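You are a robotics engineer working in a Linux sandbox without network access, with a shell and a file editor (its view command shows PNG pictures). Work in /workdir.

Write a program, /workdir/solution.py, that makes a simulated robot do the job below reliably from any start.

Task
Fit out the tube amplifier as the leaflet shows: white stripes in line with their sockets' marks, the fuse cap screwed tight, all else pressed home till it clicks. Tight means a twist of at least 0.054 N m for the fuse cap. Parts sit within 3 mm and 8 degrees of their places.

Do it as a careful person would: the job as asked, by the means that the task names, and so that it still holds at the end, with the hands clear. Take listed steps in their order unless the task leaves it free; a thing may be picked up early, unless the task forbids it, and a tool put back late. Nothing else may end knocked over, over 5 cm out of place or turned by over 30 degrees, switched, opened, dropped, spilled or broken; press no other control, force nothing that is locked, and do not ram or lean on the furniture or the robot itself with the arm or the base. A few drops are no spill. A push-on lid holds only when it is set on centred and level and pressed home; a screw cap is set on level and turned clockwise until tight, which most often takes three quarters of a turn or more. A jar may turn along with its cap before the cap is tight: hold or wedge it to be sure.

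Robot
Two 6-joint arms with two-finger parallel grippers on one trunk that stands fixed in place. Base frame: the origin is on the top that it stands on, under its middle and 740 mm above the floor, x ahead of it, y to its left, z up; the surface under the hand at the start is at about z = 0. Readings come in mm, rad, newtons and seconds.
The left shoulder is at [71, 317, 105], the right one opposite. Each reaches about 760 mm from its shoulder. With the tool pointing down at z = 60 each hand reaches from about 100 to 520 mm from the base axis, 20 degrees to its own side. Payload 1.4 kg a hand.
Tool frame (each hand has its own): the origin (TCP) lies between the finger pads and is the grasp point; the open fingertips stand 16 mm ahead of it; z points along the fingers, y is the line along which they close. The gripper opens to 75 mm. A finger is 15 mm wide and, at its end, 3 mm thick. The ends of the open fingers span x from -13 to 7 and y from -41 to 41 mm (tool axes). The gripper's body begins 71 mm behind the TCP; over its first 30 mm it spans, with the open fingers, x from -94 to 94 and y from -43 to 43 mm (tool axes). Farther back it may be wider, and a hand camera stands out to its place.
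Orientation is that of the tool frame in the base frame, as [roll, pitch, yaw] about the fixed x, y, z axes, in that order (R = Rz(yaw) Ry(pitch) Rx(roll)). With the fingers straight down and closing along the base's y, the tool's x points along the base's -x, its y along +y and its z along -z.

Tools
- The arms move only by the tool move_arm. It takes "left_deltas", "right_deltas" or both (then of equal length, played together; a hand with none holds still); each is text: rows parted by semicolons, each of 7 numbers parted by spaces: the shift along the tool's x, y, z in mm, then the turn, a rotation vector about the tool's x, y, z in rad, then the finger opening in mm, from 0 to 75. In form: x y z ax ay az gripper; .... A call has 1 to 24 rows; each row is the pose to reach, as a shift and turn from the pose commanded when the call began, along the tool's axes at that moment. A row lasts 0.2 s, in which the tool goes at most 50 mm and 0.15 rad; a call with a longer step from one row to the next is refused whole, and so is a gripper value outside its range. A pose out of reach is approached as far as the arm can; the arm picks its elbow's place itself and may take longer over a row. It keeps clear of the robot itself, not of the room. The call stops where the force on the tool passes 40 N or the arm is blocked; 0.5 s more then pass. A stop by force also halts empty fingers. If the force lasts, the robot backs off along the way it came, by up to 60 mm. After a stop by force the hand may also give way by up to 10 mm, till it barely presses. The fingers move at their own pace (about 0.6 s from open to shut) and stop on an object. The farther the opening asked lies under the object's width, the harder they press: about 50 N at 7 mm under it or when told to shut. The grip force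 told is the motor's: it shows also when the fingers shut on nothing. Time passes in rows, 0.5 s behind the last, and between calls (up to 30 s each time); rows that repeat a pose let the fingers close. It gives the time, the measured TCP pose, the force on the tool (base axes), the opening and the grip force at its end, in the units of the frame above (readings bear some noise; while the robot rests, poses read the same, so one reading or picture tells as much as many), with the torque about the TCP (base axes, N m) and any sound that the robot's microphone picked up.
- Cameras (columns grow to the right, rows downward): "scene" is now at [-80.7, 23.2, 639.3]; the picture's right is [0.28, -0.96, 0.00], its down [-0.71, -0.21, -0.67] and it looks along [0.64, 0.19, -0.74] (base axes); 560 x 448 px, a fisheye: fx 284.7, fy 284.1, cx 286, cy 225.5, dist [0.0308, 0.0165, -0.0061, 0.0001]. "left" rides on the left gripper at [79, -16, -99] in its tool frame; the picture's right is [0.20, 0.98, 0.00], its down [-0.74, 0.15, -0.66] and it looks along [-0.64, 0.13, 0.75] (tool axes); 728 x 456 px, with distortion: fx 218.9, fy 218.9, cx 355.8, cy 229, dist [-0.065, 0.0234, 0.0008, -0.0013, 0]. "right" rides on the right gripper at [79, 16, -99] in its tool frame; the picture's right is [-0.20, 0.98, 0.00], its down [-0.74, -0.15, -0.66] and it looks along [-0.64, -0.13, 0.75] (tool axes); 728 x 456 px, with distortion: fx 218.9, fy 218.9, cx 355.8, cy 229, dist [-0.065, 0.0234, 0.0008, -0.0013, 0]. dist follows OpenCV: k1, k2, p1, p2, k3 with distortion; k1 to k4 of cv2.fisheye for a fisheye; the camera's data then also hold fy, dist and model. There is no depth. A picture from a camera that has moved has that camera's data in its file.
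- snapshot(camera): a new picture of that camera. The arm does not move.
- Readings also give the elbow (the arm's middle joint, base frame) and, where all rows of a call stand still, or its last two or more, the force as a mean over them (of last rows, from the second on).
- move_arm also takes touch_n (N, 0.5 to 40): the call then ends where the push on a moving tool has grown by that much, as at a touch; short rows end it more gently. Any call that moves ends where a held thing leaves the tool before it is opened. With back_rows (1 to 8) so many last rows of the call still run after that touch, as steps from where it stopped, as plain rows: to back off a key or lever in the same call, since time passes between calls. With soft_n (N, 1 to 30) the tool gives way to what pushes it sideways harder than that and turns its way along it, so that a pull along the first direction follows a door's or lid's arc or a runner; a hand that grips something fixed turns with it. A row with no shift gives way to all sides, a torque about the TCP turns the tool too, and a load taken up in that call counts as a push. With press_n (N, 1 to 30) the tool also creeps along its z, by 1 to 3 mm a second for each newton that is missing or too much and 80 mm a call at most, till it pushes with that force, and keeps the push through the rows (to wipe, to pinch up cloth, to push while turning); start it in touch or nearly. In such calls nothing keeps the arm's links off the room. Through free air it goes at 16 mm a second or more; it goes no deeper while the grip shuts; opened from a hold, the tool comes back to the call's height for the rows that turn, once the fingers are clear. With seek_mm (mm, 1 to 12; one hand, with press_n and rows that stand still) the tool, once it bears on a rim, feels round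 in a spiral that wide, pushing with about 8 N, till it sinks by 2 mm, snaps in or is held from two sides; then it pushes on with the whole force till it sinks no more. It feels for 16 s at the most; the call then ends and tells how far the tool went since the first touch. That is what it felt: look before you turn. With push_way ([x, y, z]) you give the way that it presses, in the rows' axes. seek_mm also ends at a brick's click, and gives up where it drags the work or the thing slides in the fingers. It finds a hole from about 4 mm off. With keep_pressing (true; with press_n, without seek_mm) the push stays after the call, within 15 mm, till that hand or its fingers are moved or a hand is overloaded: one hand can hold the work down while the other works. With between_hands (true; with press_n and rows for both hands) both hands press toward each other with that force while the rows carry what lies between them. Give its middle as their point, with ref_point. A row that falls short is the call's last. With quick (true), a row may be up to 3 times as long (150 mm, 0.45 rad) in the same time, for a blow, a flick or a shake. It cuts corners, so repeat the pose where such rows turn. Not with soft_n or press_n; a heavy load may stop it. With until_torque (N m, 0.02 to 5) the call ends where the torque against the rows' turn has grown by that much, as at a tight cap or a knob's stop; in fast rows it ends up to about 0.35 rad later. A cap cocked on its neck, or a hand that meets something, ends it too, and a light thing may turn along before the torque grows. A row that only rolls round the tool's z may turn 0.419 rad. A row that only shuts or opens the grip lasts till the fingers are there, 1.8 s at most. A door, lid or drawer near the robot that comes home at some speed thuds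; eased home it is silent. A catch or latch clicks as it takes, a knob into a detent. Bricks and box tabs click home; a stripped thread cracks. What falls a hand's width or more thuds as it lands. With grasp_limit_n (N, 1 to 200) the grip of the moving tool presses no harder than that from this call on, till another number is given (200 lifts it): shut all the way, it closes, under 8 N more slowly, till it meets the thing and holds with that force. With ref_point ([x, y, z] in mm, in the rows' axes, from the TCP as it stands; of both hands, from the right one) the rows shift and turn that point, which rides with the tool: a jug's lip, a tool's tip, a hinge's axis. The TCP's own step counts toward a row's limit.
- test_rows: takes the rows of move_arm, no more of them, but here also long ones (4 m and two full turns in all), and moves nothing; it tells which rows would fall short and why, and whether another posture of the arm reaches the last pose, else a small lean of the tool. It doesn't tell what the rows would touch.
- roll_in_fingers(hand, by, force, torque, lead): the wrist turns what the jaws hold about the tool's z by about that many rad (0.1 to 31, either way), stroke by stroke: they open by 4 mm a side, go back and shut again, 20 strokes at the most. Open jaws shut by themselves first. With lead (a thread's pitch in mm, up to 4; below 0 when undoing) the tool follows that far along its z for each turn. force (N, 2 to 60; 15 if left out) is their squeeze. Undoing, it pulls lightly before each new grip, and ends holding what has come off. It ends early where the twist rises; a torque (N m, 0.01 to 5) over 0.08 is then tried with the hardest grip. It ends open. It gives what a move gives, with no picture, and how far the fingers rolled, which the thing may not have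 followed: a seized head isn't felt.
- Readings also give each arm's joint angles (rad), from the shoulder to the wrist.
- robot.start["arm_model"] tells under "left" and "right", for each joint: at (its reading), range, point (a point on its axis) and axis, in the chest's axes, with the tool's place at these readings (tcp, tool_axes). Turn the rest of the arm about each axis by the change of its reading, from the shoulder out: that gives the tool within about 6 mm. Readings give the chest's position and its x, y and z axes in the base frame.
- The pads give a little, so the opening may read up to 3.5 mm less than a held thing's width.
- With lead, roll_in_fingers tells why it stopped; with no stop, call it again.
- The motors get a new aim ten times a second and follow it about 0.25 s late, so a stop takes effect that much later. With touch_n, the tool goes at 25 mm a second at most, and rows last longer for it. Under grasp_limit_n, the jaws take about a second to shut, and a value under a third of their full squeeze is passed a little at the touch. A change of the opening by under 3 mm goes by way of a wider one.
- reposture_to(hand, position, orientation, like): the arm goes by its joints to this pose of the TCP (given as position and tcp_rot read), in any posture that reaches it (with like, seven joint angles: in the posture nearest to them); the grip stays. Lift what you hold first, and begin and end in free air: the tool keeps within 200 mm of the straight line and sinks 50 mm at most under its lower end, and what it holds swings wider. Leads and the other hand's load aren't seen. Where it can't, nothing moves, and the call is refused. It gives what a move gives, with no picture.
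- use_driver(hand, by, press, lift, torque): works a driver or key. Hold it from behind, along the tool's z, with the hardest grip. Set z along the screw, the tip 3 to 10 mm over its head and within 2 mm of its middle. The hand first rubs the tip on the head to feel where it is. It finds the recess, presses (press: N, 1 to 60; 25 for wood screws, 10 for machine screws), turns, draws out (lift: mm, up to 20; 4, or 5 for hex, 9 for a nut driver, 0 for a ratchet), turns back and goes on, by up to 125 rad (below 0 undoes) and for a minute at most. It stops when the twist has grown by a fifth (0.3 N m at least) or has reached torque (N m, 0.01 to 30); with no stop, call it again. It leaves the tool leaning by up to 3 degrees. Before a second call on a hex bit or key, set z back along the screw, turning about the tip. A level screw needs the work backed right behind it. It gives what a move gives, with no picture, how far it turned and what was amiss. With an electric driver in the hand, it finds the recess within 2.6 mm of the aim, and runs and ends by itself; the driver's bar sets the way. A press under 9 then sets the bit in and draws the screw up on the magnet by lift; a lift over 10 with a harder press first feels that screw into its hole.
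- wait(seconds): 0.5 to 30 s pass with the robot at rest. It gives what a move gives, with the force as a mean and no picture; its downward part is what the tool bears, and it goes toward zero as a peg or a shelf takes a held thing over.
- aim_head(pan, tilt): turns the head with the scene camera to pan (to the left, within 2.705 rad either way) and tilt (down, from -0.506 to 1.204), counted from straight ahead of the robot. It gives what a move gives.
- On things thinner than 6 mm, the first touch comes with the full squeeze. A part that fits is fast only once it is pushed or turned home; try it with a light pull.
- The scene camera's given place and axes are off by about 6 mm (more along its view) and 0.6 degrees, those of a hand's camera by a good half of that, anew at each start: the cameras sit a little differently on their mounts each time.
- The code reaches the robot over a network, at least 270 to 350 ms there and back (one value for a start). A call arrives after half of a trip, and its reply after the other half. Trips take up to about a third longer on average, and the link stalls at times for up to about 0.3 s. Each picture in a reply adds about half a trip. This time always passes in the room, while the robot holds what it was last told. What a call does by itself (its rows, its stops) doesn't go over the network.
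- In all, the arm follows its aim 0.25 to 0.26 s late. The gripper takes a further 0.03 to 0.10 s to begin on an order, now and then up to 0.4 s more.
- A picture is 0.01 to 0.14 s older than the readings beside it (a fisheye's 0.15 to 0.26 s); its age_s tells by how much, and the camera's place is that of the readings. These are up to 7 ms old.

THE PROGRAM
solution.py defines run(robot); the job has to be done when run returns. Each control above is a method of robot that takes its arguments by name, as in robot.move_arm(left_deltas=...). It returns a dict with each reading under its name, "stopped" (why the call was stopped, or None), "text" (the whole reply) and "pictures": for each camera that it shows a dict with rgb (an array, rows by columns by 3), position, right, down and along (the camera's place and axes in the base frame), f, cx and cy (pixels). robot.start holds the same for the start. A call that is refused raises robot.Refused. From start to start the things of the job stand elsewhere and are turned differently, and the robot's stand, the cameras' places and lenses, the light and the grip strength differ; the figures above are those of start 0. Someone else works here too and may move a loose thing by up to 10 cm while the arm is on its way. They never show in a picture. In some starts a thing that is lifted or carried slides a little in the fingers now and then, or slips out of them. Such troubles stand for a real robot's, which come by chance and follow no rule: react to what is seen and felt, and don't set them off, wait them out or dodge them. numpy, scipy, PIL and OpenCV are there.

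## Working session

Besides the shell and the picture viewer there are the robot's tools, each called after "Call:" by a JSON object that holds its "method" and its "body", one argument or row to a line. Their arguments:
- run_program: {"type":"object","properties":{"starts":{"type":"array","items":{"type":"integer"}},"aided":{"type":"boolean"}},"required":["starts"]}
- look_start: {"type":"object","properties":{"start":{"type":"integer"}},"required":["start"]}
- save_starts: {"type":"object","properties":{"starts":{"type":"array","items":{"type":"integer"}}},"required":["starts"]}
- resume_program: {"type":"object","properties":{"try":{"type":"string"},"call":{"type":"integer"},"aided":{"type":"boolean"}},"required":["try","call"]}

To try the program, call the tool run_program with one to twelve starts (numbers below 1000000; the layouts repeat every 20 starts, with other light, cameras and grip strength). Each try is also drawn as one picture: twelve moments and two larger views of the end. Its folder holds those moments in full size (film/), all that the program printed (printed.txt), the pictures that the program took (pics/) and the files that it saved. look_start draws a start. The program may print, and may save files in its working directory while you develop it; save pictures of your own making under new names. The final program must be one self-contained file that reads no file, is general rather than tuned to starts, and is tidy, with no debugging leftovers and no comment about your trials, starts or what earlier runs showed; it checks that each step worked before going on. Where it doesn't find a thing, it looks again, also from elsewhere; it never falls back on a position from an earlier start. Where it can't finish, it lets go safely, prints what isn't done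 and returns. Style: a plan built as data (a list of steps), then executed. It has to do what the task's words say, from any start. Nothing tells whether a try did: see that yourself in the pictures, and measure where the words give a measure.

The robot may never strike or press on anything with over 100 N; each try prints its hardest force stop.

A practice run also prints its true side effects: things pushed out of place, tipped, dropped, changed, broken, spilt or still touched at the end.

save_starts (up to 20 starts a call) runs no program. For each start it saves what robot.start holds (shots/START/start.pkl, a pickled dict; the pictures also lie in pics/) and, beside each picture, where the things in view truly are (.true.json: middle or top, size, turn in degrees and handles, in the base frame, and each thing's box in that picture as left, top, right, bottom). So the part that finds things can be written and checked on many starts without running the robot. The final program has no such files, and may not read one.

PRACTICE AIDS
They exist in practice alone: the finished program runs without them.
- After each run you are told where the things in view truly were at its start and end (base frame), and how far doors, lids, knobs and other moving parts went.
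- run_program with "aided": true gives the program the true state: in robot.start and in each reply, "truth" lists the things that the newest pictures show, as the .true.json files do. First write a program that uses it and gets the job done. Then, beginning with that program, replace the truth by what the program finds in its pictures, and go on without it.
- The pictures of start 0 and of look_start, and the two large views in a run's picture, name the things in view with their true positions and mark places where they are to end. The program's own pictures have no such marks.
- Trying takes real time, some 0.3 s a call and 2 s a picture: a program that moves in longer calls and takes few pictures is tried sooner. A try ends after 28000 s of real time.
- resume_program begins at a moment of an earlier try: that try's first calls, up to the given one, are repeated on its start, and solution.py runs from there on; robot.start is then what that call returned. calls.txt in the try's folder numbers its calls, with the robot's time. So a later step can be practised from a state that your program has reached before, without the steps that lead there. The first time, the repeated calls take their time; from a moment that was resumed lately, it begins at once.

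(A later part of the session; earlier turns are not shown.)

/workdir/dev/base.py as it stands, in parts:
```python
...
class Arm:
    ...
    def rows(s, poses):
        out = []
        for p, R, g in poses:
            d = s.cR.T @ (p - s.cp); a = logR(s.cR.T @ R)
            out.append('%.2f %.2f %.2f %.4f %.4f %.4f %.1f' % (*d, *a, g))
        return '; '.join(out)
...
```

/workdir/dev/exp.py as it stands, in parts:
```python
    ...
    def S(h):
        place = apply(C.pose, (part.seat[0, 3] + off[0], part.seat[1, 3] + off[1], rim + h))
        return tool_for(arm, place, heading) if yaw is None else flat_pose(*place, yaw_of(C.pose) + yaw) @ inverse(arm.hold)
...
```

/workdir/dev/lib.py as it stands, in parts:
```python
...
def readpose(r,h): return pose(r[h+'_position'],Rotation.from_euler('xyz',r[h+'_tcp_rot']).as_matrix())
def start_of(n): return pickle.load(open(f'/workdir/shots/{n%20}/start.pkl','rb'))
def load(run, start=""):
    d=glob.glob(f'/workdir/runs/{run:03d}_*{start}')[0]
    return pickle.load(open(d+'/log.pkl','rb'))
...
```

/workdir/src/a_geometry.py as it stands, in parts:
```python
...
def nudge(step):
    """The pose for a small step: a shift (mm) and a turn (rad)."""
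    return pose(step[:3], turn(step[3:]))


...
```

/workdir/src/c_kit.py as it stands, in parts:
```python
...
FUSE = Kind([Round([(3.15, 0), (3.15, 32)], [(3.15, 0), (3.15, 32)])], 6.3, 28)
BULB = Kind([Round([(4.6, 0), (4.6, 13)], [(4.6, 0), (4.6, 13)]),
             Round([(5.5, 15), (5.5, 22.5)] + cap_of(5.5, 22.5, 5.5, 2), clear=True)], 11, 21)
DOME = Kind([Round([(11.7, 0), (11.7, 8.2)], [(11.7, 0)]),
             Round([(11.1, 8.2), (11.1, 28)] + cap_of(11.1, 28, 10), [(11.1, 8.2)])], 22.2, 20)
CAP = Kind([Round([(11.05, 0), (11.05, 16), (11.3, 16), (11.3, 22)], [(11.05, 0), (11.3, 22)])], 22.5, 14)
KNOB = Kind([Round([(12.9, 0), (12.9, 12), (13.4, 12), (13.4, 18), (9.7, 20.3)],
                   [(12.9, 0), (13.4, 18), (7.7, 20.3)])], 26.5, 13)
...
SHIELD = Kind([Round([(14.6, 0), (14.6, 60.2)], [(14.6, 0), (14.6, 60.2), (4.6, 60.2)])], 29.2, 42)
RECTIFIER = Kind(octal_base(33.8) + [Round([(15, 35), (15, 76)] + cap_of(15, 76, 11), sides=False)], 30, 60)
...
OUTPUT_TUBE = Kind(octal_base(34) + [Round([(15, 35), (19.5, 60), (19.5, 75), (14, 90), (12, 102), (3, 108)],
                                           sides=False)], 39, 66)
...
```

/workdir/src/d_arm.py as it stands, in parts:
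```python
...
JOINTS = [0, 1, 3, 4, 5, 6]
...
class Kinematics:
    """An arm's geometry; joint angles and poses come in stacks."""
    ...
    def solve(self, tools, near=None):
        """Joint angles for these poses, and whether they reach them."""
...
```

```bash
cd /workdir && cat dev/e7.py dev/e8.py dev/ringmap.py dev/showmap.py dev/t5.py dev/t3.py dev/mont.py; cat shots/0/*.true.json | head -c 5000; ls shots/0 shots/0/pics
```

```text
def run(robot):
    try:
        robot = Spy(robot); cell = Cell(robot); true_stations(cell, robot.start['truth']); B = cell.bench; L = cell.left
        p = (190, 340, 130); cell.travel(L, leaning(p, L.kin.bearing(np.array(p)), .15), 75); print('mount', L.calibrate_mount(), L.mount[:3, 3])
        part = B.parts['fuse']
        lean, h0, h1 = plan(cell, L, part, [0, 5])
        pick(cell, L, part, h0, lean, 200); bring(cell, L, part, h1, 66); sink(cell, L, part, [24]); release(cell, L, part)
        part = B.parts['fuse cap']
        lean, h0, h1 = plan(cell, L, part, [0])
        b = L.kin.bearing((B.chassis.pose @ part.seat)[:3, 3])
        pick(cell, L, part, h0, lean, 20); bring(cell, L, part, b + 1.2, 78); sink(cell, L, part, [16, 20]); look(cell, L, B.chassis, 'on')
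        z = L.tool[2, 3]
        def G(h, dz=0):
            T = grip_pose(B.chassis.pose @ part.seat, part.kind, h, 0); T[2, 3] = z + dz; return T
        part.station, part.pose, L.held = B.chassis, part.seat, None
        for k, force in enumerate([6, 6, 6, 6, 12, 25, 200]):
            if k:
                L.play([L.aim] * 3, 32); L.shift(G(b + 1.2), 30); look(cell, L, B.chassis, 'back', but=[part]); settle(L, G(b + 1.2), .5, 2)
            L.play([L.aim] * 6, 0, grasp_limit_n=force)
            print('STROKE', force, 'grip', L.reply['left_grip_force'], L.width); out = []
            lag = L.aim - L.joints; hs = np.linspace(b + 1.2, b - 1.2, 21); Q = L.joints_for([G(h, -1.5 * (i > 0)) for i, h in enumerate(hs)])[0] + lag * (k > 0)
            for i in range(1, 21, 4):
                L.play(list(Q[i:i + 4])); out.append('%.2f/%.0f/%.1f' % (L.reply['left_torque'][2], 1000 * (L.aim - L.joints)[5], L.force[2]))
            p = look(cell, L, B.chassis, 'turned', but=[part])
            print('  Tz/lag/Fz', ' '.join(out), [(t['yaw'], t['foot_top_z'], t['tilt']) for t in p.shot['truth'] if t['name'] == 'fuse cap'], 'off', (L.tool - G(b - 1.2))[:3, 3])
        L.play([L.aim] * 3, 32); L.shift(up(L.tool, 30))
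    finally:
        save()
        print('\n' * 40)
SHAKE = np.outer([1, -.8, .6, -.4, .22, -.1, 0, 0], [.008, -.006, .016, -.014, .012, .012])
def run(robot):
    try:
        robot = Spy(robot); cell = Cell(robot); true_stations(cell, robot.start['truth']); B = cell.bench; L = cell.left; R = cell.right
        rng = np.random.default_rng(int(abs(L.read[1, 3]) * 10))
        for arm, p in ((L, (190, 340, 130)), (R, (200, -100, 150))):
            cell.travel(arm, leaning(p, arm.kin.bearing(np.array(p)), .15), 75)
            print('mount', arm.calibrate_mount(), arm.mount[:3, 3])
        for arm, names, leans in ((L, ['bulb', 'fuse', 'dome', 'fuse cap', 'small tube 1', 'shield 1', 'small tube 2', 'shield 2', 'small tube 3', 'shield 3'], (0, 35)),
                                  (R, ['knob 1', 'knob 2', 'rectifier', 'capacitor', 'output tube 1', 'output tube 2', 'rectifier', 'capacitor', 'output tube 1', 'output tube 2', 'knob 1'], (15, 58))):
            for k, name in enumerate(names + names[2:6]):
                part = B.parts[name]; on = k >= len(names); at = B.chassis.pose @ part.seat if on else part.in_base(); st = B.chassis if on else part.station
                for _ in range(200):
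                    h = arm.kin.bearing(at[:3, 3]) + rng.uniform(-1, 1)
                    G = up(grip_pose(at, part.kind, h, np.radians(rng.uniform(*leans))), (5 if on else part.kind.height - part.kind.grip_at + 22))
                    if arm.joints_for([G, up(G, 25)])[1].min() > .1 and clearance(G[None], arm.balls(60), B.obstacles())[0] > 10: break
                else: continue
                try: cell.travel(arm, G, 60)
                except Trouble as e: print(e); continue
                look(cell, arm, st, name, fresh=True)
                if on:
                    G = arm.tool; arm.play(list(arm.aim + SHAKE)); bias = arm.aim - arm.joints
                    for j in range(3):
                        goal = pose(np.r_[rng.normal(0, 1.5, 2), 0]) @ G; q = arm.joints_for(goal)[0][0] + bias
                        arm.play(list(q + SHAKE)); e1 = arm.tool[:3, 3] - goal[:3, 3]; T = arm.tool
                        q = [x + bias for x in arm.line(up(goal, -6), 2., goal)]; arm.play(q + q[-1:] * 2)
                        print('  SHAKE', arm.name, 'miss', e1, 'then down', arm.tool[:3, 3] - T[:3, 3], 'bias', (1000 * bias).round())
            cell.travel(arm, leaning((170, 420, 130), 1., .15) if arm is L else leaning((190, -250, 160), .3, .2))
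    finally:
        save()
        print('\n' * 2000)
exec(open('/workdir/dev/lib.py').read())
B=Bench()
def dataset(kind, most=170):
    out=[]
    for st in (1,3,4,5,8,12):
        LOG,SH=load(12,'start%d'%st)
        for sh in SH:
            if 'view' not in sh: continue
            pic=None
            for p in B.parts.values():
                if p.kind is kind and p.station.name==sh['station']:
                    V=sh['view']@p.pose; c=apply(V,(0,0,kind.height/2))
                    if np.linalg.norm(c)>most or c[2]<.6*np.linalg.norm(c): continue
                    if pic is None:
                        pic=Picture(sh['data'])
                        for pts in fingers(sh['width'])+[PALM]: pic.cover(apply(inverse(sh['mount']),pts),2)
                    others=[(inverse(p.pose)@T,s) for T,s in [(np.eye(4),p.station.solids)]+B.parts_at(p.station,[p])]
                    out.append((pic,V,others))
    return out
def hidden(eye,P,others):
    h=np.zeros(len(P),bool)
    for T,S in others:
        b=inverse(T); e,p=apply(b,eye),apply(b,P)
        for s in S: h|=s.hides(e,p,0.)
    return h
def maps(kind):
    R=max(s.profile[:,0].max() for s in kind.solids)+3; H=kind.height+4
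    r=np.arange(0,R,.1); z=np.arange(-2,H,.2); rr,zz=np.meshgrid(r,z)
    ring=np.zeros(rr.shape); nr=ring+1e-3; sil=np.zeros(rr.shape); ns=sil+1e-3
    D=dataset(kind)
    for pic,V,others in D:
        eye=inverse(V)[:3,3]; to=np.arctan2(eye[1],eye[0]); far=np.hypot(*eye[:2])
        gx,gy=(cv2.Sobel(pic.smooth,cv2.CV_32F,a,1-a)/8 for a in (1,0))
        def resp(P,Tn):
            px=pic.project(apply(V,P)); d=unit(pic.project(apply(V,P+.1*Tn))-px); u,v=px.astype(np.float32).reshape(rr.shape+(2,)).transpose(2,0,1)
            X,Y=(cv2.remap(g,np.ascontiguousarray(u),np.ascontiguousarray(v),cv2.INTER_CUBIC).reshape(-1,3) for g in (gx,gy))
            a=np.linalg.norm(X*d[:,1:]-Y*d[:,:1],axis=1); b=np.linalg.norm(X*d[:,:1]+Y*d[:,1:],axis=1)
            ok=pic.open_at(px)
            return (np.sqrt(np.maximum(a-b,0))*ok).reshape(rr.shape),ok.reshape(rr.shape)
        for a in to+np.radians([-70,-52,-35,-12,12,35,52,70]):
            P=np.stack([rr*np.cos(a),rr*np.sin(a),zz],2).reshape(-1,3); v,ok=resp(P,np.array([-np.sin(a),np.cos(a),0])); ring+=v; nr+=ok
        for s in (-1,1):
            a=to+s*np.arccos(np.clip(rr/far,0,1)); P=np.stack([rr*np.cos(a),rr*np.sin(a),zz],2).reshape(-1,3); v,ok=resp(P,UP); sil+=v; ns+=ok
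    return r,z,ring/nr,sil/ns,len(D)
if __name__=='__main__':
    res={}
    for n in sys.argv[1:]:
        res[n]=maps(globals()[n]); print(n,res[n][-1],flush=True); pickle.dump(res[n],open(f'/tmp/map_{n}.pkl','wb'))
import pickle,sys,cv2,numpy as np
ims=[]; S=float(sys.argv[1])
for n in sys.argv[2:]:
    r,z,ring,sil,_=pickle.load(open(f'/tmp/map_{n}.pkl','rb'))
    for m in (ring,sil):
        im=cv2.applyColorMap(np.uint8(np.clip(m/m.max(),0,1)**1.5*255),cv2.COLORMAP_INFERNO)
        im=cv2.resize(im[::-1],None,fx=S*.1,fy=S*.2,interpolation=cv2.INTER_AREA)
        im=cv2.copyMakeBorder(im,18,0,22,4,0)
        for t in range(0,int(z[-1]),5): y=int(18+(z[-1]+.1-t)*S); cv2.line(im,(18,y),(26,y),(255,255,255)); cv2.putText(im,str(t),(0,y+3),0,.33,(255,255,255))
        for t in range(0,int(r[-1]),5): x=int(22+(t+.05)*S); cv2.line(im,(x,im.shape[0]-6),(x,im.shape[0]),(255,255,255))
        cv2.putText(im,n[:7],(22,12),0,.4,(0,255,255)); ims.append(im)
h=max(i.shape[0] for i in ims); cv2.imwrite('/workdir/v/a.png',np.hstack([cv2.copyMakeBorder(i,h-i.shape[0],0,0,0,0) for i in ims]))
exec(open('dev/lib.py').read())
LOG,SH=load(*[int(x) for x in sys.argv[1].split(":")]); ns=[int(x) for x in sys.argv[2].split(',')]; s=float(sys.argv[3]) if len(sys.argv)>3 else 1
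box=eval(sys.argv[4]) if len(sys.argv)>4 else (0,0,728,456); cols=int(sys.argv[5]) if len(sys.argv)>5 else 2
ims=[]
for sh in SH:
    if sh['n'] in ns:
        pic=Picture(sh['data']); im=draw(pic,[],s=s,box=box); cv2.putText(im,'%d %s'%(sh['n'],sh.get('tag','')),(3,15),0,0.5,(0,255,255),1); ims.append(im)
mont(ims,'v/a.png',cols,1,False)
exec(open('dev/lib.py').read())
src=open('solution.py').read(); exec(src)
class R: pass
for n in range(0,20,3):
    st=start_of(n); r=R(); r.start=st; cell=Cell(r)
    tr=json.load(open(sorted(glob.glob(f'shots/{n}/pics/*scene*.true.json'))[0])); tr=tr if isinstance(tr,list) else tr['things']
    try: true_stations(cell,tr)
    except Exception as e: print('no truth',n); continue
    print('start',n)
    for name in ['knob 1','knob 2','rectifier','capacitor','output tube 1','output tube 2']:
        plan(cell,cell.right,cell.bench.parts[name],range(10,70,5),not name.startswith('knob'))
import sys, cv2, glob, numpy as np, os
def mont(files, out='v/a.png', cols=4, s=0.6, flip=True, crop=None):
    ims=[]
    for f in files:
        im=cv2.imread(f) if isinstance(f,str) else f
        if flip: im=im[::-1,::-1]
        if crop: im=im[crop[1]:crop[3],crop[0]:crop[2]]
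        im=cv2.resize(np.ascontiguousarray(im),None,fx=s,fy=s,interpolation=cv2.INTER_AREA if s<1 else cv2.INTER_CUBIC)
        if isinstance(f,str): cv2.putText(im,os.path.basename(f)[:-4],(3,15),0,0.5,(0,255,255),1)
        ims.append(im)
    h=max(i.shape[0] for i in ims); w=max(i.shape[1] for i in ims)
    ims=[cv2.copyMakeBorder(i,0,h-i.shape[0],0,w-i.shape[1],0) for i in ims]
    while len(ims)%cols: ims.append(np.zeros_like(ims[0]))
    cv2.imwrite(out,np.vstack([np.hstack(ims[i:i+cols]) for i in range(0,len(ims),cols)]))
shots/0:
pics
start.pkl

shots/0/pics:
000_left.json
000_left.png
000_left.true.json
000_right.json
000_right.png
000_right.true.json
000_scene.json
000_scene.png
000_scene.true.jsoncat: 'shots/0/*.true.json': No such file or directory
```

View /workdir/start0/pics/000_scene.png

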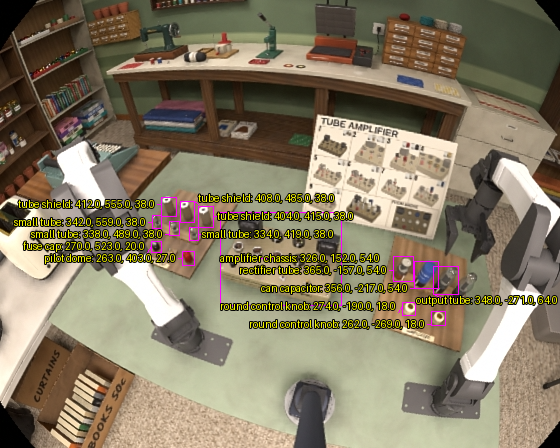

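```bash
cd /workdir && python3 dev/showmap.py 7 SHIELD RECTIFIER CAPACITOR OUTPUT_TUBE && cat > dev/peaks.py <<'EOF'
import pickle,sys,numpy as np
from scipy.ndimage import maximum_filter, gaussian_filter
for n in sys.argv[1:]:
    r,z,ring,sil,c=pickle.load(open(f'/tmp/map_{n}.pkl','rb'))
    g=gaussian_filter(ring,(1,2)); m=(g==maximum_filter(g,(9,17)))&(r[None]>2)
    P=sorted([(g[i,j],r[j],z[i]) for i,j in zip(*np.nonzero(m))],reverse=True)[:7]
    print(n,c,'rings',' '.join('(%.1f,%.1f):%.1f'%(b,c,a) for a,b,c in P))
    s=gaussian_filter(sil,(3,.7)); out=[]
    for i in range(10,len(z),15 if z[-1]<50 else 20):
        j=np.argmax(s[i]*(r>2)); out.append('%.0f:%.1f(%.1f)'%(z[i],r[j],s[i,j]))
    print('   side',' '.join(out))
EOF
python3 dev/peaks.py FUSE BULB DOME CAP KNOB SMALL_TUBE SHIELD RECTIFIER CAPACITOR OUTPUT_TUBE; python3 -c "
import json
for t in json.load(open('shots/3/pics/000_scene.true.json')): print(t)"
```

```text
FUSE 8 rings (3.8,12.2):6.4 (2.6,31.2):6.1 (2.9,26.2):2.6 (6.1,0.4):1.7
   side -0:2.1(0.6) 3:3.7(0.6) 6:4.0(1.0) 9:3.9(3.1) 12:3.8(6.6) 15:3.6(4.2) 18:3.1(4.2) 21:3.0(4.2) 24:3.0(4.3) 27:3.3(4.2) 30:3.7(2.1) 33:2.7(3.4)
BULB 20 rings (5.4,8.0):5.9 (4.0,11.4):4.6 (6.9,-2.0):1.6 (8.4,-0.4):1.6 (5.7,24.6):1.2 (5.3,31.8):0.7 (8.4,31.4):0.6
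   side -0:5.1(1.7) 3:5.3(2.8) 6:5.4(5.1) 9:5.5(5.6) 12:5.4(3.6) 15:5.3(4.0) 18:5.4(3.5) 21:5.5(3.3) 24:5.5(3.1) 27:5.2(2.0) 30:4.9(1.0)
DOME 18 rings (11.0,8.8):3.5 (11.8,-0.2):3.1 (11.2,31.4):2.5 (11.4,28.8):2.2 (4.0,28.2):1.9 (6.7,26.6):1.6 (5.7,35.8):1.6
   side -0:12.3(2.9) 3:12.2(2.5) 6:11.4(3.4) 9:11.3(4.0) 12:11.3(4.3) 15:11.3(4.4) 18:11.3(4.4) 21:11.2(4.4) 24:11.2(4.5) 27:11.3(4.6) 30:11.2(4.8) 33:10.9(3.7) 36:10.1(2.4) 39:9.7(1.1)
CAP 16 rings (11.2,0.4):5.3 (11.5,22.8):3.0 (9.1,24.8):2.9 (11.4,20.4):2.9 (11.2,17.4):2.8 (4.0,25.8):2.3 (8.5,19.6):2.2
   side -0:11.2(5.4) 3:11.3(5.4) 6:11.2(5.4) 9:11.2(5.6) 12:11.2(5.8) 15:11.3(6.0) 18:11.3(6.2) 21:11.3(6.1) 24:11.1(5.0)
KNOB 27 rings (7.8,20.2):7.0 (13.4,18.0):5.7 (13.2,0.4):3.9 (13.6,13.0):2.0 (5.9,8.6):1.8 (13.6,6.6):1.4 (7.5,4.2):1.0
   side -0:13.3(3.5) 3:13.4(3.9) 6:13.4(4.1) 9:13.4(4.3) 12:13.4(4.3) 15:13.4(5.2) 18:13.4(6.3) 21:7.8(6.1) 24:7.4(1.6)
SMALL_TUBE 65 rings (8.5,18.4):3.7 (10.2,8.0):3.3 (4.8,19.6):3.2 (7.2,5.4):2.8 (2.2,44.4):2.5 (9.6,42.0):2.5 (8.8,38.0):2.2
   side -0:9.8(2.1) 4:10.1(3.0) 8:10.3(3.8) 12:10.3(3.8) 16:10.3(3.5) 20:4.9(3.6) 24:4.9(3.4) 28:10.2(3.1) 32:10.2(3.0) 36:10.3(3.0) 40:10.3(3.0) 44:10.2(3.1) 48:10.1(2.1) 52:2.7(1.6) 56:9.1(0.7)
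SHIELD 21 rings (4.9,60.8):7.6 (13.9,59.0):5.7 (14.7,0.2):2.8 (3.0,50.8):2.1 (15.0,15.8):2.1 (14.9,11.0):1.7 (15.1,18.6):1.5
   side -0:14.8(2.9) 4:14.8(2.7) 8:14.8(2.8) 12:14.8(2.9) 16:15.1(3.1) 20:14.7(3.0) 24:14.6(3.3) 28:14.6(3.3) 32:14.6(3.4) 36:14.6(3.3) 40:14.6(3.4) 44:14.7(3.4) 48:14.5(3.6) 52:14.6(3.9) 56:14.7(3.5) 60:4.9(6.4) 64:13.7(3.9)
RECTIFIER 8 rings (11.7,71.2):6.0 (12.3,44.2):4.2 (15.6,11.8):4.1 (8.5,46.2):3.1 (16.1,33.4):2.9 (14.3,31.2):2.8 (3.8,44.6):2.5
   side -0:6.5(2.4) 4:6.9(2.9) 8:15.1(4.3) 12:15.5(4.8) 16:15.5(4.8) 20:15.4(4.8) 24:15.4(4.7) 28:15.6(4.6) 32:15.9(4.0) 36:15.5(3.0) 40:14.2(3.5) 44:12.1(3.7) 48:8.3(5.2) 52:8.4(4.9) 56:8.4(5.0) 60:8.4(5.0) 64:8.5(5.2) 68:14.3(3.5) 72:11.9(4.5) 76:14.3(3.0) 80:13.1(2.3) 84:11.2(2.2) 88:4.7(1.1)
CAPACITOR 16 rings (15.5,11.8):5.2 (16.5,32.0):3.5 (14.9,85.8):3.3 (17.5,68.4):2.2 (19.5,13.0):2.1 (17.7,63.8):2.1 (17.6,82.6):2.0
   side -0:17.8(1.4) 4:14.7(2.2) 8:15.2(4.1) 12:15.5(5.0) 16:15.6(5.2) 20:15.4(5.1) 24:15.6(4.7) 28:15.9(3.7) 32:16.9(3.7) 36:17.3(4.6) 40:17.4(4.7) 44:17.4(4.7) 48:17.3(4.6) 52:17.5(4.8) 56:17.5(4.8) 60:17.5(4.5) 64:17.6(5.2) 68:17.5(5.1) 72:17.4(5.1) 76:17.4(5.2) 80:17.3(5.1) 84:17.3(4.5) 88:17.0(2.0)
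OUTPUT_TUBE 44 rings (11.5,47.8):4.8 (15.5,11.8):4.6 (15.0,33.4):3.7 (11.8,83.4):3.5 (2.7,100.0):3.5 (5.0,98.8):3.0 (9.3,49.8):2.8
   side -0:14.0(1.8) 4:13.6(2.9) 8:15.1(3.6) 12:15.6(4.1) 16:15.5(4.3) 20:15.5(4.8) 24:15.6(4.9) 28:15.7(5.1) 32:16.0(4.7) 36:15.5(3.1) 40:15.8(2.7) 44:11.2(2.3) 48:11.6(3.7) 52:9.2(3.5) 56:9.2(3.2) 60:9.3(3.4) 64:9.2(3.2) 68:9.3(3.0) 72:9.2(3.2) 76:9.3(3.0) 80:16.1(1.8) 84:11.7(2.5) 88:13.4(2.5) 92:13.4(2.8) 96:13.3(3.3) 100:12.7(2.8) 104:10.6(1.9) 108:11.8(1.2)
time_s
things
```

View /workdir/v/a.png

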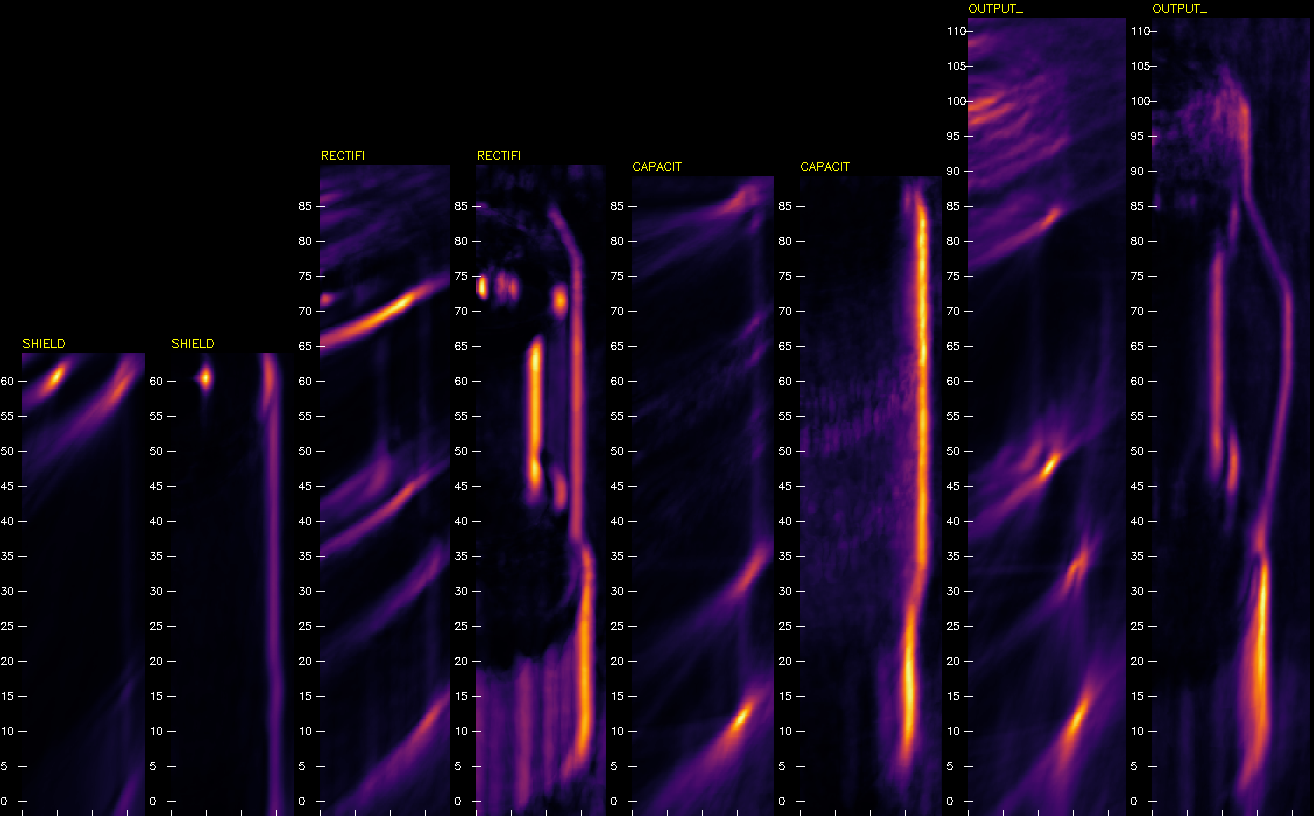

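```bash
cd /workdir && python3 -c "
import json
for t in json.load(open('shots/3/pics/000_scene.true.json'))['things']: print(t)"; grep -n "look" runs/007_start7/printed.txt | cut -c1-70 | head -60; tail -40 runs/012_start5/printed.txt | cut -c1-300
```

```text
{'name': 'amplifier chassis', 'centre': [374.0, 175.0, 54.0], 'size': [280.0, 170.0, 108.0], 'yaw': -77.0, 'tilt': 0, 'foot_top_z': [0.0, 108.0], 'box': [151, 104, 273, 193]}
{'name': 'glass fuse', 'centre': [269.0, 581.0, 24.0], 'size': [6.0, 6.0, 32.0], 'yaw': -92.0, 'tilt': 0, 'foot_top_z': [8.0, 40.0]}
{'name': 'fuse cap', 'centre': [267.0, 521.0, 20.0], 'size': [23.0, 23.0, 24.0], 'yaw': -92.0, 'tilt': 0, 'foot_top_z': [8.0, 32.0], 'box': [88, 186, 99, 197]}
{'name': 'pilot dome', 'centre': [263.0, 401.0, 27.0], 'size': [23.0, 23.0, 38.0], 'yaw': -92.0, 'tilt': 0, 'foot_top_z': [8.0, 46.0], 'box': [122, 183, 135, 197]}
{'name': 'round control knob', 'centre': [269.0, -191.0, 18.0], 'size': [27.0, 27.0, 20.0], 'yaw': -89.0, 'tilt': 0, 'foot_top_z': [8.0, 28.0], 'box': [352, 177, 364, 191]}
{'name': 'round control knob', 'centre': [270.0, -271.0, 18.0], 'size': [27.0, 27.0, 20.0], 'yaw': -89.0, 'tilt': 0, 'foot_top_z': [8.0, 28.0], 'box': [381, 178, 394, 190]}
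{'name': 'small tube', 'centre': [338.0, 559.0, 38.0], 'size': [21.0, 21.0, 55.0], 'yaw': -92.0, 'tilt': 0, 'foot_top_z': [10.0, 65.0], 'box': [80, 161, 93, 176]}
{'name': 'small tube', 'centre': [336.0, 489.0, 38.0], 'size': [21.0, 21.0, 55.0], 'yaw': -92.0, 'tilt': 0, 'foot_top_z': [10.0, 65.0], 'box': [99, 159, 113, 174]}
{'name': 'small tube', 'centre': [334.0, 419.0, 38.0], 'size': [21.0, 21.0, 55.0], 'yaw': -92.0, 'tilt': 0, 'foot_top_z': [10.0, 65.0], 'box': [120, 158, 133, 174]}
{'name': 'tube shield', 'centre': [408.0, 557.0, 38.0], 'size': [29.0, 29.0, 60.0], 'yaw': -92.0, 'tilt': 0, 'foot_top_z': [8.0, 69.0], 'box': [84, 137, 106, 160]}
{'name': 'tube shield', 'centre': [406.0, 487.0, 38.0], 'size': [29.0, 29.0, 60.0], 'yaw': -92.0, 'tilt': 0, 'foot_top_z': [8.0, 69.0], 'box': [103, 135, 123, 158]}
{'name': 'tube shield', 'centre': [404.0, 417.0, 38.0], 'size': [29.0, 29.0, 60.0], 'yaw': -92.0, 'tilt': 0, 'foot_top_z': [8.0, 69.0], 'box': [123, 134, 144, 157]}
{'name': 'rectifier tube', 'centre': [354.0, -145.0, 54.0], 'size': [32.0, 32.0, 87.0], 'yaw': -54.0, 'tilt': 0, 'foot_top_z': [10.0, 97.0], 'box': [330, 133, 346, 160]}
{'name': 'can capacitor', 'centre': [354.0, -205.0, 54.0], 'size': [35.0, 35.0, 87.0], 'yaw': -139.0, 'tilt': 0, 'foot_top_z': [10.0, 97.0], 'box': [351, 131, 374, 161]}
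{'name': 'output tube', 'centre': [355.0, -260.0, 64.0], 'size': [39.0, 39.0, 108.0], 'yaw': -114.0, 'tilt': 0, 'foot_top_z': [10.0, 118.0], 'box': [371, 129, 395, 162]}
{'name': 'output tube', 'centre': [355.0, -315.0, 64.0], 'size': [39.0, 39.0, 108.0], 'yaw': -29.0, 'tilt': 0, 'foot_top_z': [10.0, 118.0], 'box': [390, 130, 415, 162]}
4:   look 8 knob 1 hover support 0.70 n 784 [-5.59 -6.52 -0.7   2.24 -
6:   look 11 knob 1 near support 0.65 n 738 [ 0.58 -0.15  0.59 -0.14 -
9:   look 15 knob 1 shut support 0.63 n 601 [-0.46 -0.2  -0.55 -0.06 -
12:   look 17 knob 1 lifted support 0.69 n 642 [-0.13  0.71  0.16 -0.0
14:   look 19 knob 1 over support 0.73 n 797 [ 0.62  4.49 10.26  0.43 
17:   look 22 knob 1 near support 0.74 n 788 [ 0.16  1.02 -0.12  0.01 
19:   look 27 knob 1 ready support 0.73 n 819 [ 0.19 -0.51  0.19 -0.04
25:   look 31 knob 1 in support 0.73 n 749 [-0.27 -0.03 -0.58 -0.15  0
29:   look 35 knob 1 left support 0.74 n 882 [ 0.25 -0.28  0.51  0.26 
32:   look 37 rectifier hover support 0.61 n 245 [-2.02 -0.07 -0.75  0
34:   look 41 rectifier near support 0.59 n 302 [-0.41 -0.61 -0.42 -0.
37:   look 44 rectifier shut support 0.59 n 251 [ 0.07 -0.63  0.05  0.
40:   look 46 rectifier lifted support 0.59 n 261 [ 1.26  0.16 -0.45  
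42:   look 48 rectifier over support 0.73 n 585 [ 1.61  0.21  0.46  0.
45:   look 51 rectifier near support 0.72 n 615 [ 0.74  0.22  0.59  0.
47:   look 56 rectifier ready support 0.72 n 633 [-0.1   2.   -1.2  -0
56:   look 64 rectifier in support 0.66 n 481 [-1.65 -1.18 -0.19 -0.14
60:   look 68 rectifier left support 0.76 n 175 [ 1.73 -0.37  0.49  0.
63:   look 70 capacitor hover support 0.62 n 591 [-0.93  0.31 -0.08 -0
65:   look 74 capacitor near support 0.59 n 628 [-0.67 -0.54  0.46 -0.
68:   look 79 capacitor shut support 0.61 n 480 [-0.64  0.5   0.01  0.
71:   look 81 capacitor lifted support 0.65 n 454 [ 0.74  0.42 -0.89 -
73:   look 83 capacitor over support 0.59 n 640 [ 1.62  0.68  0.05  0.
76:   look 86 capacitor near support 0.58 n 653 [ 0.58  0.57 -0.68 -0.
78:   look 91 capacitor ready support 0.59 n 637 [-0.7  -0.72  0.65  0
87:   look 99 capacitor in support 0.54 n 583 [-2.92 -1.96  0.15  0.06
91:   look 103 capacitor left support 0.59 n 245 [ 1.64  1.1   0.52  0
94:   look 105 output tube 1 hover support 0.69 n 261 [-0.    0.47 -0.
96:   look 109 output tube 1 near support 0.61 n 457 [-1.1  -0.31  1.0
99:   look 114 output tube 1 shut support 0.57 n 390 [-0.27  0.73 -0.2
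102:   look 116 output tube 1 lifted support 0.61 n 320 [ 0.53  0.69 -
104:   look 118 output tube 1 over support 0.60 n 866 [ 1.33  0.8  -0.
107:   look 121 output tube 1 near support 0.59 n 896 [ 1.01 -0.13  0.
109:   look 126 output tube 1 ready support 0.60 n 883 [-1.16 -0.11 -0
115:   look 130 output tube 1 in support 0.59 n 880 [-0.35 -0.27  0.27
```

```bash
cd /workdir && python3 dev/t5.py 7:7 19,27,44,56,91,126 0.9 && grep -n "look" runs/006_start7/printed.txt | cut -c1-50 | tr '\n' ';' | head -c 3000
```

```text
4:   look 7 bulb hover support 0.71 n 750 [ 4.39 -;5:   look 9 bulb near support 0.69 n 682 [ 0.65 -0;8:   look 12 bulb shut support 0.72 n 632 [-0.24  ;11:   look 14 bulb lifted support 0.74 n 690 [-0.2;13:   look 16 bulb over support 0.71 n 748 [-0.64 ;16:   look 19 bulb near support 0.70 n 655 [-0.25 ;19:   look 24 bulb ready support 0.70 n 632 [ 0.12;26:   look 29 bulb in support 0.69 n 595 [ 0.53  0;30:   look 33 bulb left support 0.72 n 678 [-0.53 ;33:   look 35 fuse hover support 0.68 n 775 [0.69 ;34:   look 37 fuse near support 0.66 n 657 [-0.24 ;37:   look 42 fuse shut support 0.67 n 608 [ 0.04 ;40:   look 44 fuse lifted support 0.69 n 685 [-0.2;42:   look 46 fuse over support 0.72 n 1052 [ 0.35;45:   look 49 fuse near support 0.73 n 1020 [-0.47;48:   look 54 fuse ready support 0.73 n 1003 [ 0.2;54:   look 59 fuse in support 0.72 n 926 [ 0.04  0;58:   look 63 fuse left support 0.73 n 941 [-0.47 ;61:   look 65 dome hover support 0.80 n 639 [ 0.29;62:   look 67 dome near support 0.75 n 499 [-0.98 ;65:   look 70 dome shut support 0.80 n 395 [-0.39 ;68:   look 72 dome lifted support 0.82 n 429 [ 0.3;70:   look 74 dome over support 0.71 n 808 [ 0.22 ;73:   look 77 dome near support 0.68 n 688 [-1.07 ;76:   look 82 dome ready support 0.68 n 670 [-0.28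;83:   look 87 dome in support 0.65 n 587 [ 1.07 -0;87:   look 91 dome left support 0.69 n 713 [-1.35 ;90:   look 93 small tube 1 hover support 0.80 n 79;91:   look 95 small tube 1 near support 0.78 n 709;94:   look 100 small tube 1 shut support 0.80 n 60;97:   look 102 small tube 1 lifted support 0.81 n ;99:   look 104 small tube 1 over support 0.66 n 97;102:   look 107 small tube 1 near support 0.64 n 9;105:   look 112 small tube 1 ready support 0.65 n ;112:   look 117 small tube 1 in support 0.63 n 927;116:   look 121 small tube 1 left support 0.66 n 1;119:   look 123 shield 1 hover support 0.78 n 876 ;120:   look 125 shield 1 near support 0.76 n 791 [;123:   look 130 shield 1 shut support 0.77 n 650 [;126:   look 132 shield 1 lifted support 0.78 n 729;128:   look 134 shield 1 over support 0.69 n 1089 ;131:   look 137 shield 1 near support 0.68 n 1025 ;134:   look 139 shield 1 ready support 0.68 n 1025;141:   look 144 shield 1 in support 0.61 n 851 [-0;145:   look 148 shield 1 left support 0.63 n 948 [;
```

View /workdir/v/a.png

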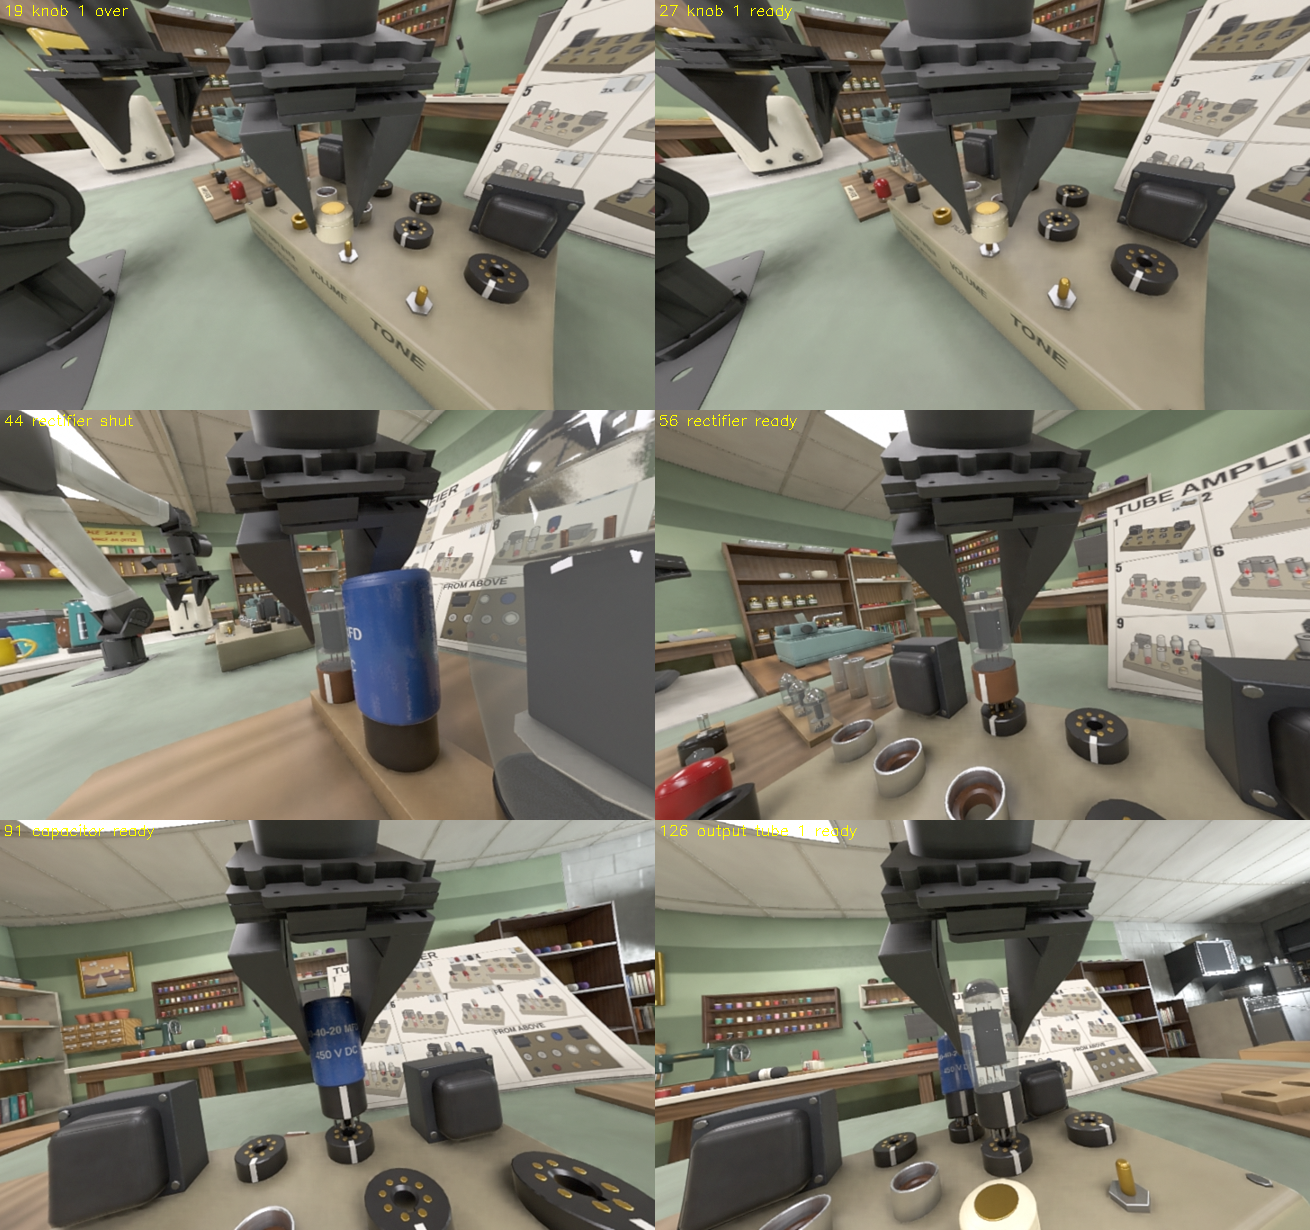

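```bash
cd /workdir && grep -h SHAKE runs/012_start{1,3}/printed.txt | awk 'NR%3==0' | cut -c1-150; cat dev/t2.py; cat > /tmp/p.py <<'EOF'
import pickle,numpy as np
from scipy.ndimage import gaussian_filter
for n,L in dict(FUSE=[(3.1,28,34),(3.1,23,28)],BULB=[(4.6,9,15),(4.0,9,15)],DOME=[(11.7,-2,3),(11.7,5,12),(11.2,5,12)],CAP=[(11.2,-2,3),(11.3,14,19),(11.3,21,26)],KNOB=[(13.3,-2,3),(13.4,15,21),(7.8,18,23)],
  SMALL_TUBE=[(10.3,5,12),(8.5,15,22),(4.85,16,23),(8.5,35,42)],SHIELD=[(14.7,-2,3),(14.6,56,63),(4.9,57,63)],RECTIFIER=[(15.5,9,15),(15.6,30,36),(12,40,48),(12,68,75),(8.4,44,50)],
  CAPACITOR=[(15.5,9,15),(17.4,30,37),(17.4,80,89)],OUTPUT_TUBE=[(15.5,9,15),(15.6,30,37),(11.6,45,51),(11.6,80,87),(9.25,47,53)]).items():
    r,z,ring,sil,c=pickle.load(open(f'/tmp/map_{n}.pkl','rb')); g=gaussian_filter(ring,(1,1)); o=[]
    for R,a,b in L:
        col=g[:,int(round(R*10))]*((z>=a)&(z<=b)); i=col.argmax(); o.append('(%.1f,%.1f):%.1f'%(R,z[i],col[i]))
    print(n,*o)
EOF
python3 /tmp/p.py
```

```text
  SHAKE left miss [ 0.77 -0.08  0.41] then down [-0.8  -0.11 -4.6 ] bias [ 0. -2. -0.  1. -4. -1.]
  SHAKE left miss [-0.17  0.35  0.31] then down [ 0.6 -0.3 -4. ] bias [-2. -2. -2. -0. -5. -4.]
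  SHAKE left miss [-0.13  0.14  0.41] then down [ 0.51 -0.   -3.7 ] bias [-2.  1. -1.  1. -4.  2.]
  SHAKE left miss [ 0.03  0.19 -0.59] then down [ 0.31 -0.   -3.5 ] bias [ 1.  1.  1. -1. -0.  0.]
  SHAKE right miss [ 1.63 -0.29  2.19] then down [ 0.19  1.31 -2.6 ] bias [ 3.  6. -9. -0. -3.  1.]
  SHAKE right miss [-0.33  1.15 -1.  ] then down [-0.3  -0.61 -5.41] bias [ 6. -6.  3. -7. -2. -1.]
  SHAKE right miss [-0.03 -0.37  1.02] then down [-0.5  -0.71 -6.1 ] bias [ 7. -5.  2. -6. -1.  4.]
  SHAKE right miss [-0.82 -0.24 -3.03] then down [ 0.6   0.61 -2.89] bias [ 6.  4. -1. -7. -0.  1.]
  SHAKE left miss [ 0.09  0.24 -0.78] then down [ 0.48 -0.19 -2.81] bias [ 3.  0.  1. -1.  2.  1.]
  SHAKE left miss [-1.24 -0.13 -1.38] then down [ 1.38 -0.1  -3.16] bias [ 4. -0.  1.  1.  4.  6.]
  SHAKE left miss [-0.02 -0.64  0.7 ] then down [ 0.16  0.11 -4.51] bias [ 2.  5. -5.  4. -1.  0.]
  SHAKE left miss [ 0.21 -0.03  0.09] then down [ 1.28 -0.2  -3.35] bias [ 4. -0. -1. -3.  1.  3.]
  SHAKE right miss [-0.11 -0.46  3.81] then down [ -0.82  -0.55 -13.51] bias [  0.   3. -12.  11.  -0.  -2.]
  SHAKE right miss [-0.04  0.22  5.02] then down [-0.  -0.  -4.3] bias [ 0. -5. -3.  1.  2. -1.]
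  SHAKE right miss [0.31 0.35 1.79] then down [ 0.09 -0.11 -4.6 ] bias [ 1. -2. -2. -3.  4. -1.]
  SHAKE right miss [-0.23  0.63 -3.8 ] then down [-0.2  -0.31 -4.99] bias [ 1.  0.  5. -5.  1.  2.]
exec(open('dev/lib.py').read())
LOG,SH=load(*[int(x) for x in sys.argv[1].split(":")]); h=sys.argv[2]; a,b=int(sys.argv[3]),int(sys.argv[4])
prev=None
for n,name,kw,r in LOG:
    if h+'_position' not in r: continue
    T=readpose(r,h)
    if prev is not None and a<=n<=b and (h+'_deltas' in kw or name!='move_arm'):
        rows=kw.get(h+'_deltas','0 0 0 0 0 0 0').split(';'); last=np.array(rows[-1].split(),float)
        print(n,len(rows),'cmd',prev[:3,:3]@last[:3],np.degrees(prev[:3,:3]@last[3:6]).round(1),'got',T[:3,3]-prev[:3,3],np.degrees(turn_vector(T@inverse(prev))).round(1),'z',T[2,3],'F',np.array(r[h+'_ft_force']),'g',last[6],r[h+'_grip_width'],{k:v for k,v in kw.items() if 'deltas' not in k and k!='push_way'}, 't %.1f'%r['time'])
    prev=T
FUSE (3.1,31.8):5.7 (3.1,26.4):2.6
BULB (4.6,12.4):4.1 (4.0,11.4):4.7
DOME (11.7,-0.4):3.2 (11.7,10.0):3.3 (11.2,9.2):3.5
CAP (11.2,0.4):5.4 (11.3,17.6):2.8 (11.3,22.6):3.0
KNOB (13.3,0.6):4.0 (13.4,18.0):5.9 (7.8,20.2):7.1
SMALL_TUBE (10.3,8.2):3.4 (8.5,18.4):3.7 (4.8,19.6):3.3 (8.5,37.6):2.2
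SHIELD (14.7,0.2):2.9 (14.6,60.0):5.4 (4.9,60.8):7.8
RECTIFIER (15.5,11.6):4.1 (15.6,32.4):2.7 (12.0,44.0):4.3 (12.0,71.4):6.0 (8.4,46.0):3.1
CAPACITOR (15.5,11.8):5.3 (17.4,33.4):3.5 (17.4,86.0):2.6
OUTPUT_TUBE (15.5,11.8):4.7 (15.6,33.8):3.5 (11.6,47.8):4.9 (11.6,83.2):3.5 (9.2,49.8):2.9
```

```bash
cd /workdir && cat > dev/fric.py <<'EOF'
exec(open('dev/lib.py').read())
# replays the commanded poses of a run and relates each joint's lag at the end of a call to its last direction
for run,st in [(12,1),(12,3),(12,4),(12,5),(12,8),(12,12)]:
    LOG,SH=load(run,'start%d'%st); S=start_of(st)
    for h in ('left','right'):
        kin=Kinematics(S['arm_model'][h],np.array(S['chest position'])); cmd=readpose(S,h); q=np.array(S[h+'_joint angles'])[JOINTS]; rows=[]
        for n,name,kw,r in LOG:
            if name!='move_arm' or h+'_deltas' not in kw: continue
            D=np.array([[float(x) for x in t.split()] for t in kw[h+'_deltas'].split(';')])
            P=[cmd]+[cmd@nudge(d[:6]) for d in D]; cmd=P[-1]
            j=kin.solve(readpose(r,h),np.array(r[h+'_joint angles'])[JOINTS])[0][0]
            Q=kin.solve(P,j)[0]
            if len(D)>6 and np.abs(D[-1,:6]-D[-3,:6]).max()<1e-3 and np.linalg.norm(D[-1,:3])>30:
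                d=Q[-1]-Q[-5]; rows.append((d,Q[-1]-j,np.hypot(*(cmd[:2,3]-kin.base[:2]))))
        d=np.array([r[0] for r in rows]); lag=np.array([r[1] for r in rows]); reach=np.array([r[2] for r in rows]); out=[]
        for k in range(6):
            m=np.abs(d[:,k])>.025
            A=np.c_[np.ones(m.sum()),np.sign(d[m,k]),(reach[m]-350)/100]; c=np.linalg.lstsq(A,lag[m,k],rcond=None)[0]
            out.append('%5.1f f%4.1f s%4.1f (%.1f)'%(*(1000*c),1000*np.std(lag[m,k]-A@c)))
        print(st,h[0],len(rows),' | '.join(out))
EOF
python3 dev/fric.py
```

```text
1 l 15   0.2 f 0.6 s 2.9 (0.0) |   8.1 f-0.8 s 4.9 (0.0) |   1.0 f 5.2 s 2.5 (3.1) |   0.2 f 3.1 s-0.9 (2.4) |   0.0 f 0.0 s 0.0 (nan) |   2.6 f 2.6 s 1.6 (2.8)
1 r 14  10.6 f-101.7 s-11.9 (118.1) | 368.3 f66.0 s120.7 (226.7) | -359.6 f235.2 s-52.5 (85.6) | 231.5 f74.8 s-39.8 (281.2) |  -1.3 f 1.3 s 2.2 (0.0) | -4610.9 f353.3 s-2927.7 (0.0)
3 l 14  -2.5 f-0.8 s-5.3 (0.0) |  -8.1 f 9.9 s-5.4 (0.0) |   3.6 f 2.1 s-0.3 (3.1) |  -2.1 f 2.1 s-1.0 (3.0) |   0.0 f 0.0 s 0.0 (nan) |  -1.8 f 2.1 s-4.7 (0.0)
3 r 15  -0.1 f 4.8 s 0.3 (2.0) |   4.0 f13.6 s-4.9 (0.1) |  -1.4 f13.1 s 5.3 (3.1) |  -0.5 f 6.0 s-0.1 (2.6) |  -0.8 f-1.8 s 4.2 (0.0) |  -0.9 f 3.8 s 1.1 (0.7)
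4 l 14   5.0 f 8.8 s 3.0 (0.9) |   3.4 f 1.8 s 1.7 (1.3) |  -1.5 f 5.7 s 0.8 (2.4) |   1.4 f 2.6 s-0.6 (1.7) |  -0.1 f 3.5 s 3.4 (2.1) |   1.0 f 5.3 s 1.5 (2.2)
4 r 16   0.4 f 0.5 s-2.8 (2.7) |  -2.5 f 2.5 s-2.7 (2.3) |   2.1 f 2.1 s-0.1 (3.2) |  -0.4 f 3.2 s 1.0 (2.8) |  -0.6 f 0.6 s-1.1 (0.0) |  -0.3 f 0.3 s-0.7 (0.0)
5 l 13  -3.6 f-0.4 s-3.0 (0.5) |   2.6 f 1.2 s 4.7 (2.1) |  -3.3 f 3.9 s-2.5 (3.1) |   4.2 f 2.3 s 1.7 (4.1) |  -1.6 f-0.7 s-9.2 (0.0) |  -2.1 f 2.6 s-1.4 (2.2)
5 r 17   0.1 f 2.1 s 0.9 (1.1) |  12.0 f14.5 s 3.2 (9.3) | 103.2 f 0.1 s 6.5 (41.1) | -118.8 f 1.3 s-6.0 (33.4) |   1.5 f 5.3 s 2.0 (1.5) |  -0.0 f10.2 s 2.7 (3.0)
8 l 14  -3.2 f 0.9 s-3.7 (2.8) |  11.9 f-1.5 s 7.6 (2.0) |  -2.8 f 6.8 s-0.7 (4.0) |   1.8 f 4.2 s-0.7 (4.0) |  -3.2 f 3.6 s-2.8 (1.8) |  -5.8 f 3.4 s-5.7 (3.2)
8 r 17 -431.2 f133.9 s-91.8 (241.0) | -82.9 f-47.8 s81.5 (110.6) | 114.7 f114.7 s41.6 (87.7) | -56.2 f86.8 s-134.4 (97.9) | 27152.1 f-137735.5 s106835.0 (0.0) |  73.6 f205.1 s-106.0 (92.1)
12 l 14  -0.3 f 0.3 s-2.0 (0.4) |  10.5 f-0.5 s 8.3 (3.3) |  -6.9 f 7.9 s-2.2 (5.2) |  -1.2 f 1.2 s 0.7 (4.6) |  -2.4 f 2.4 s-4.8 (0.0) |  -4.3 f 2.0 s-3.7 (1.4)
12 r 16  -8.1 f 8.3 s-9.3 (0.0) |   6.7 f11.2 s-1.1 (1.5) | -10.2 f12.7 s-1.2 (5.8) |   6.1 f 8.3 s 2.5 (3.5) |  -4.3 f 0.5 s 2.1 (0.0) |   2.6 f 4.9 s-1.8 (0.0)
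numpy/_core/_methods.py:222: RuntimeWarning: Degrees of freedom <= 0 for slice
  ret = _var(a, axis=axis, dtype=dtype, out=out, ddof=ddof,
numpy/_core/_methods.py:180: RuntimeWarning: invalid value encountered in divide
  arrmean = um.true_divide(arrmean, div, out=arrmean,
numpy/_core/_methods.py:214: RuntimeWarning: invalid value encountered in scalar divide
  ret = ret.dtype.type(ret / rcount)
```

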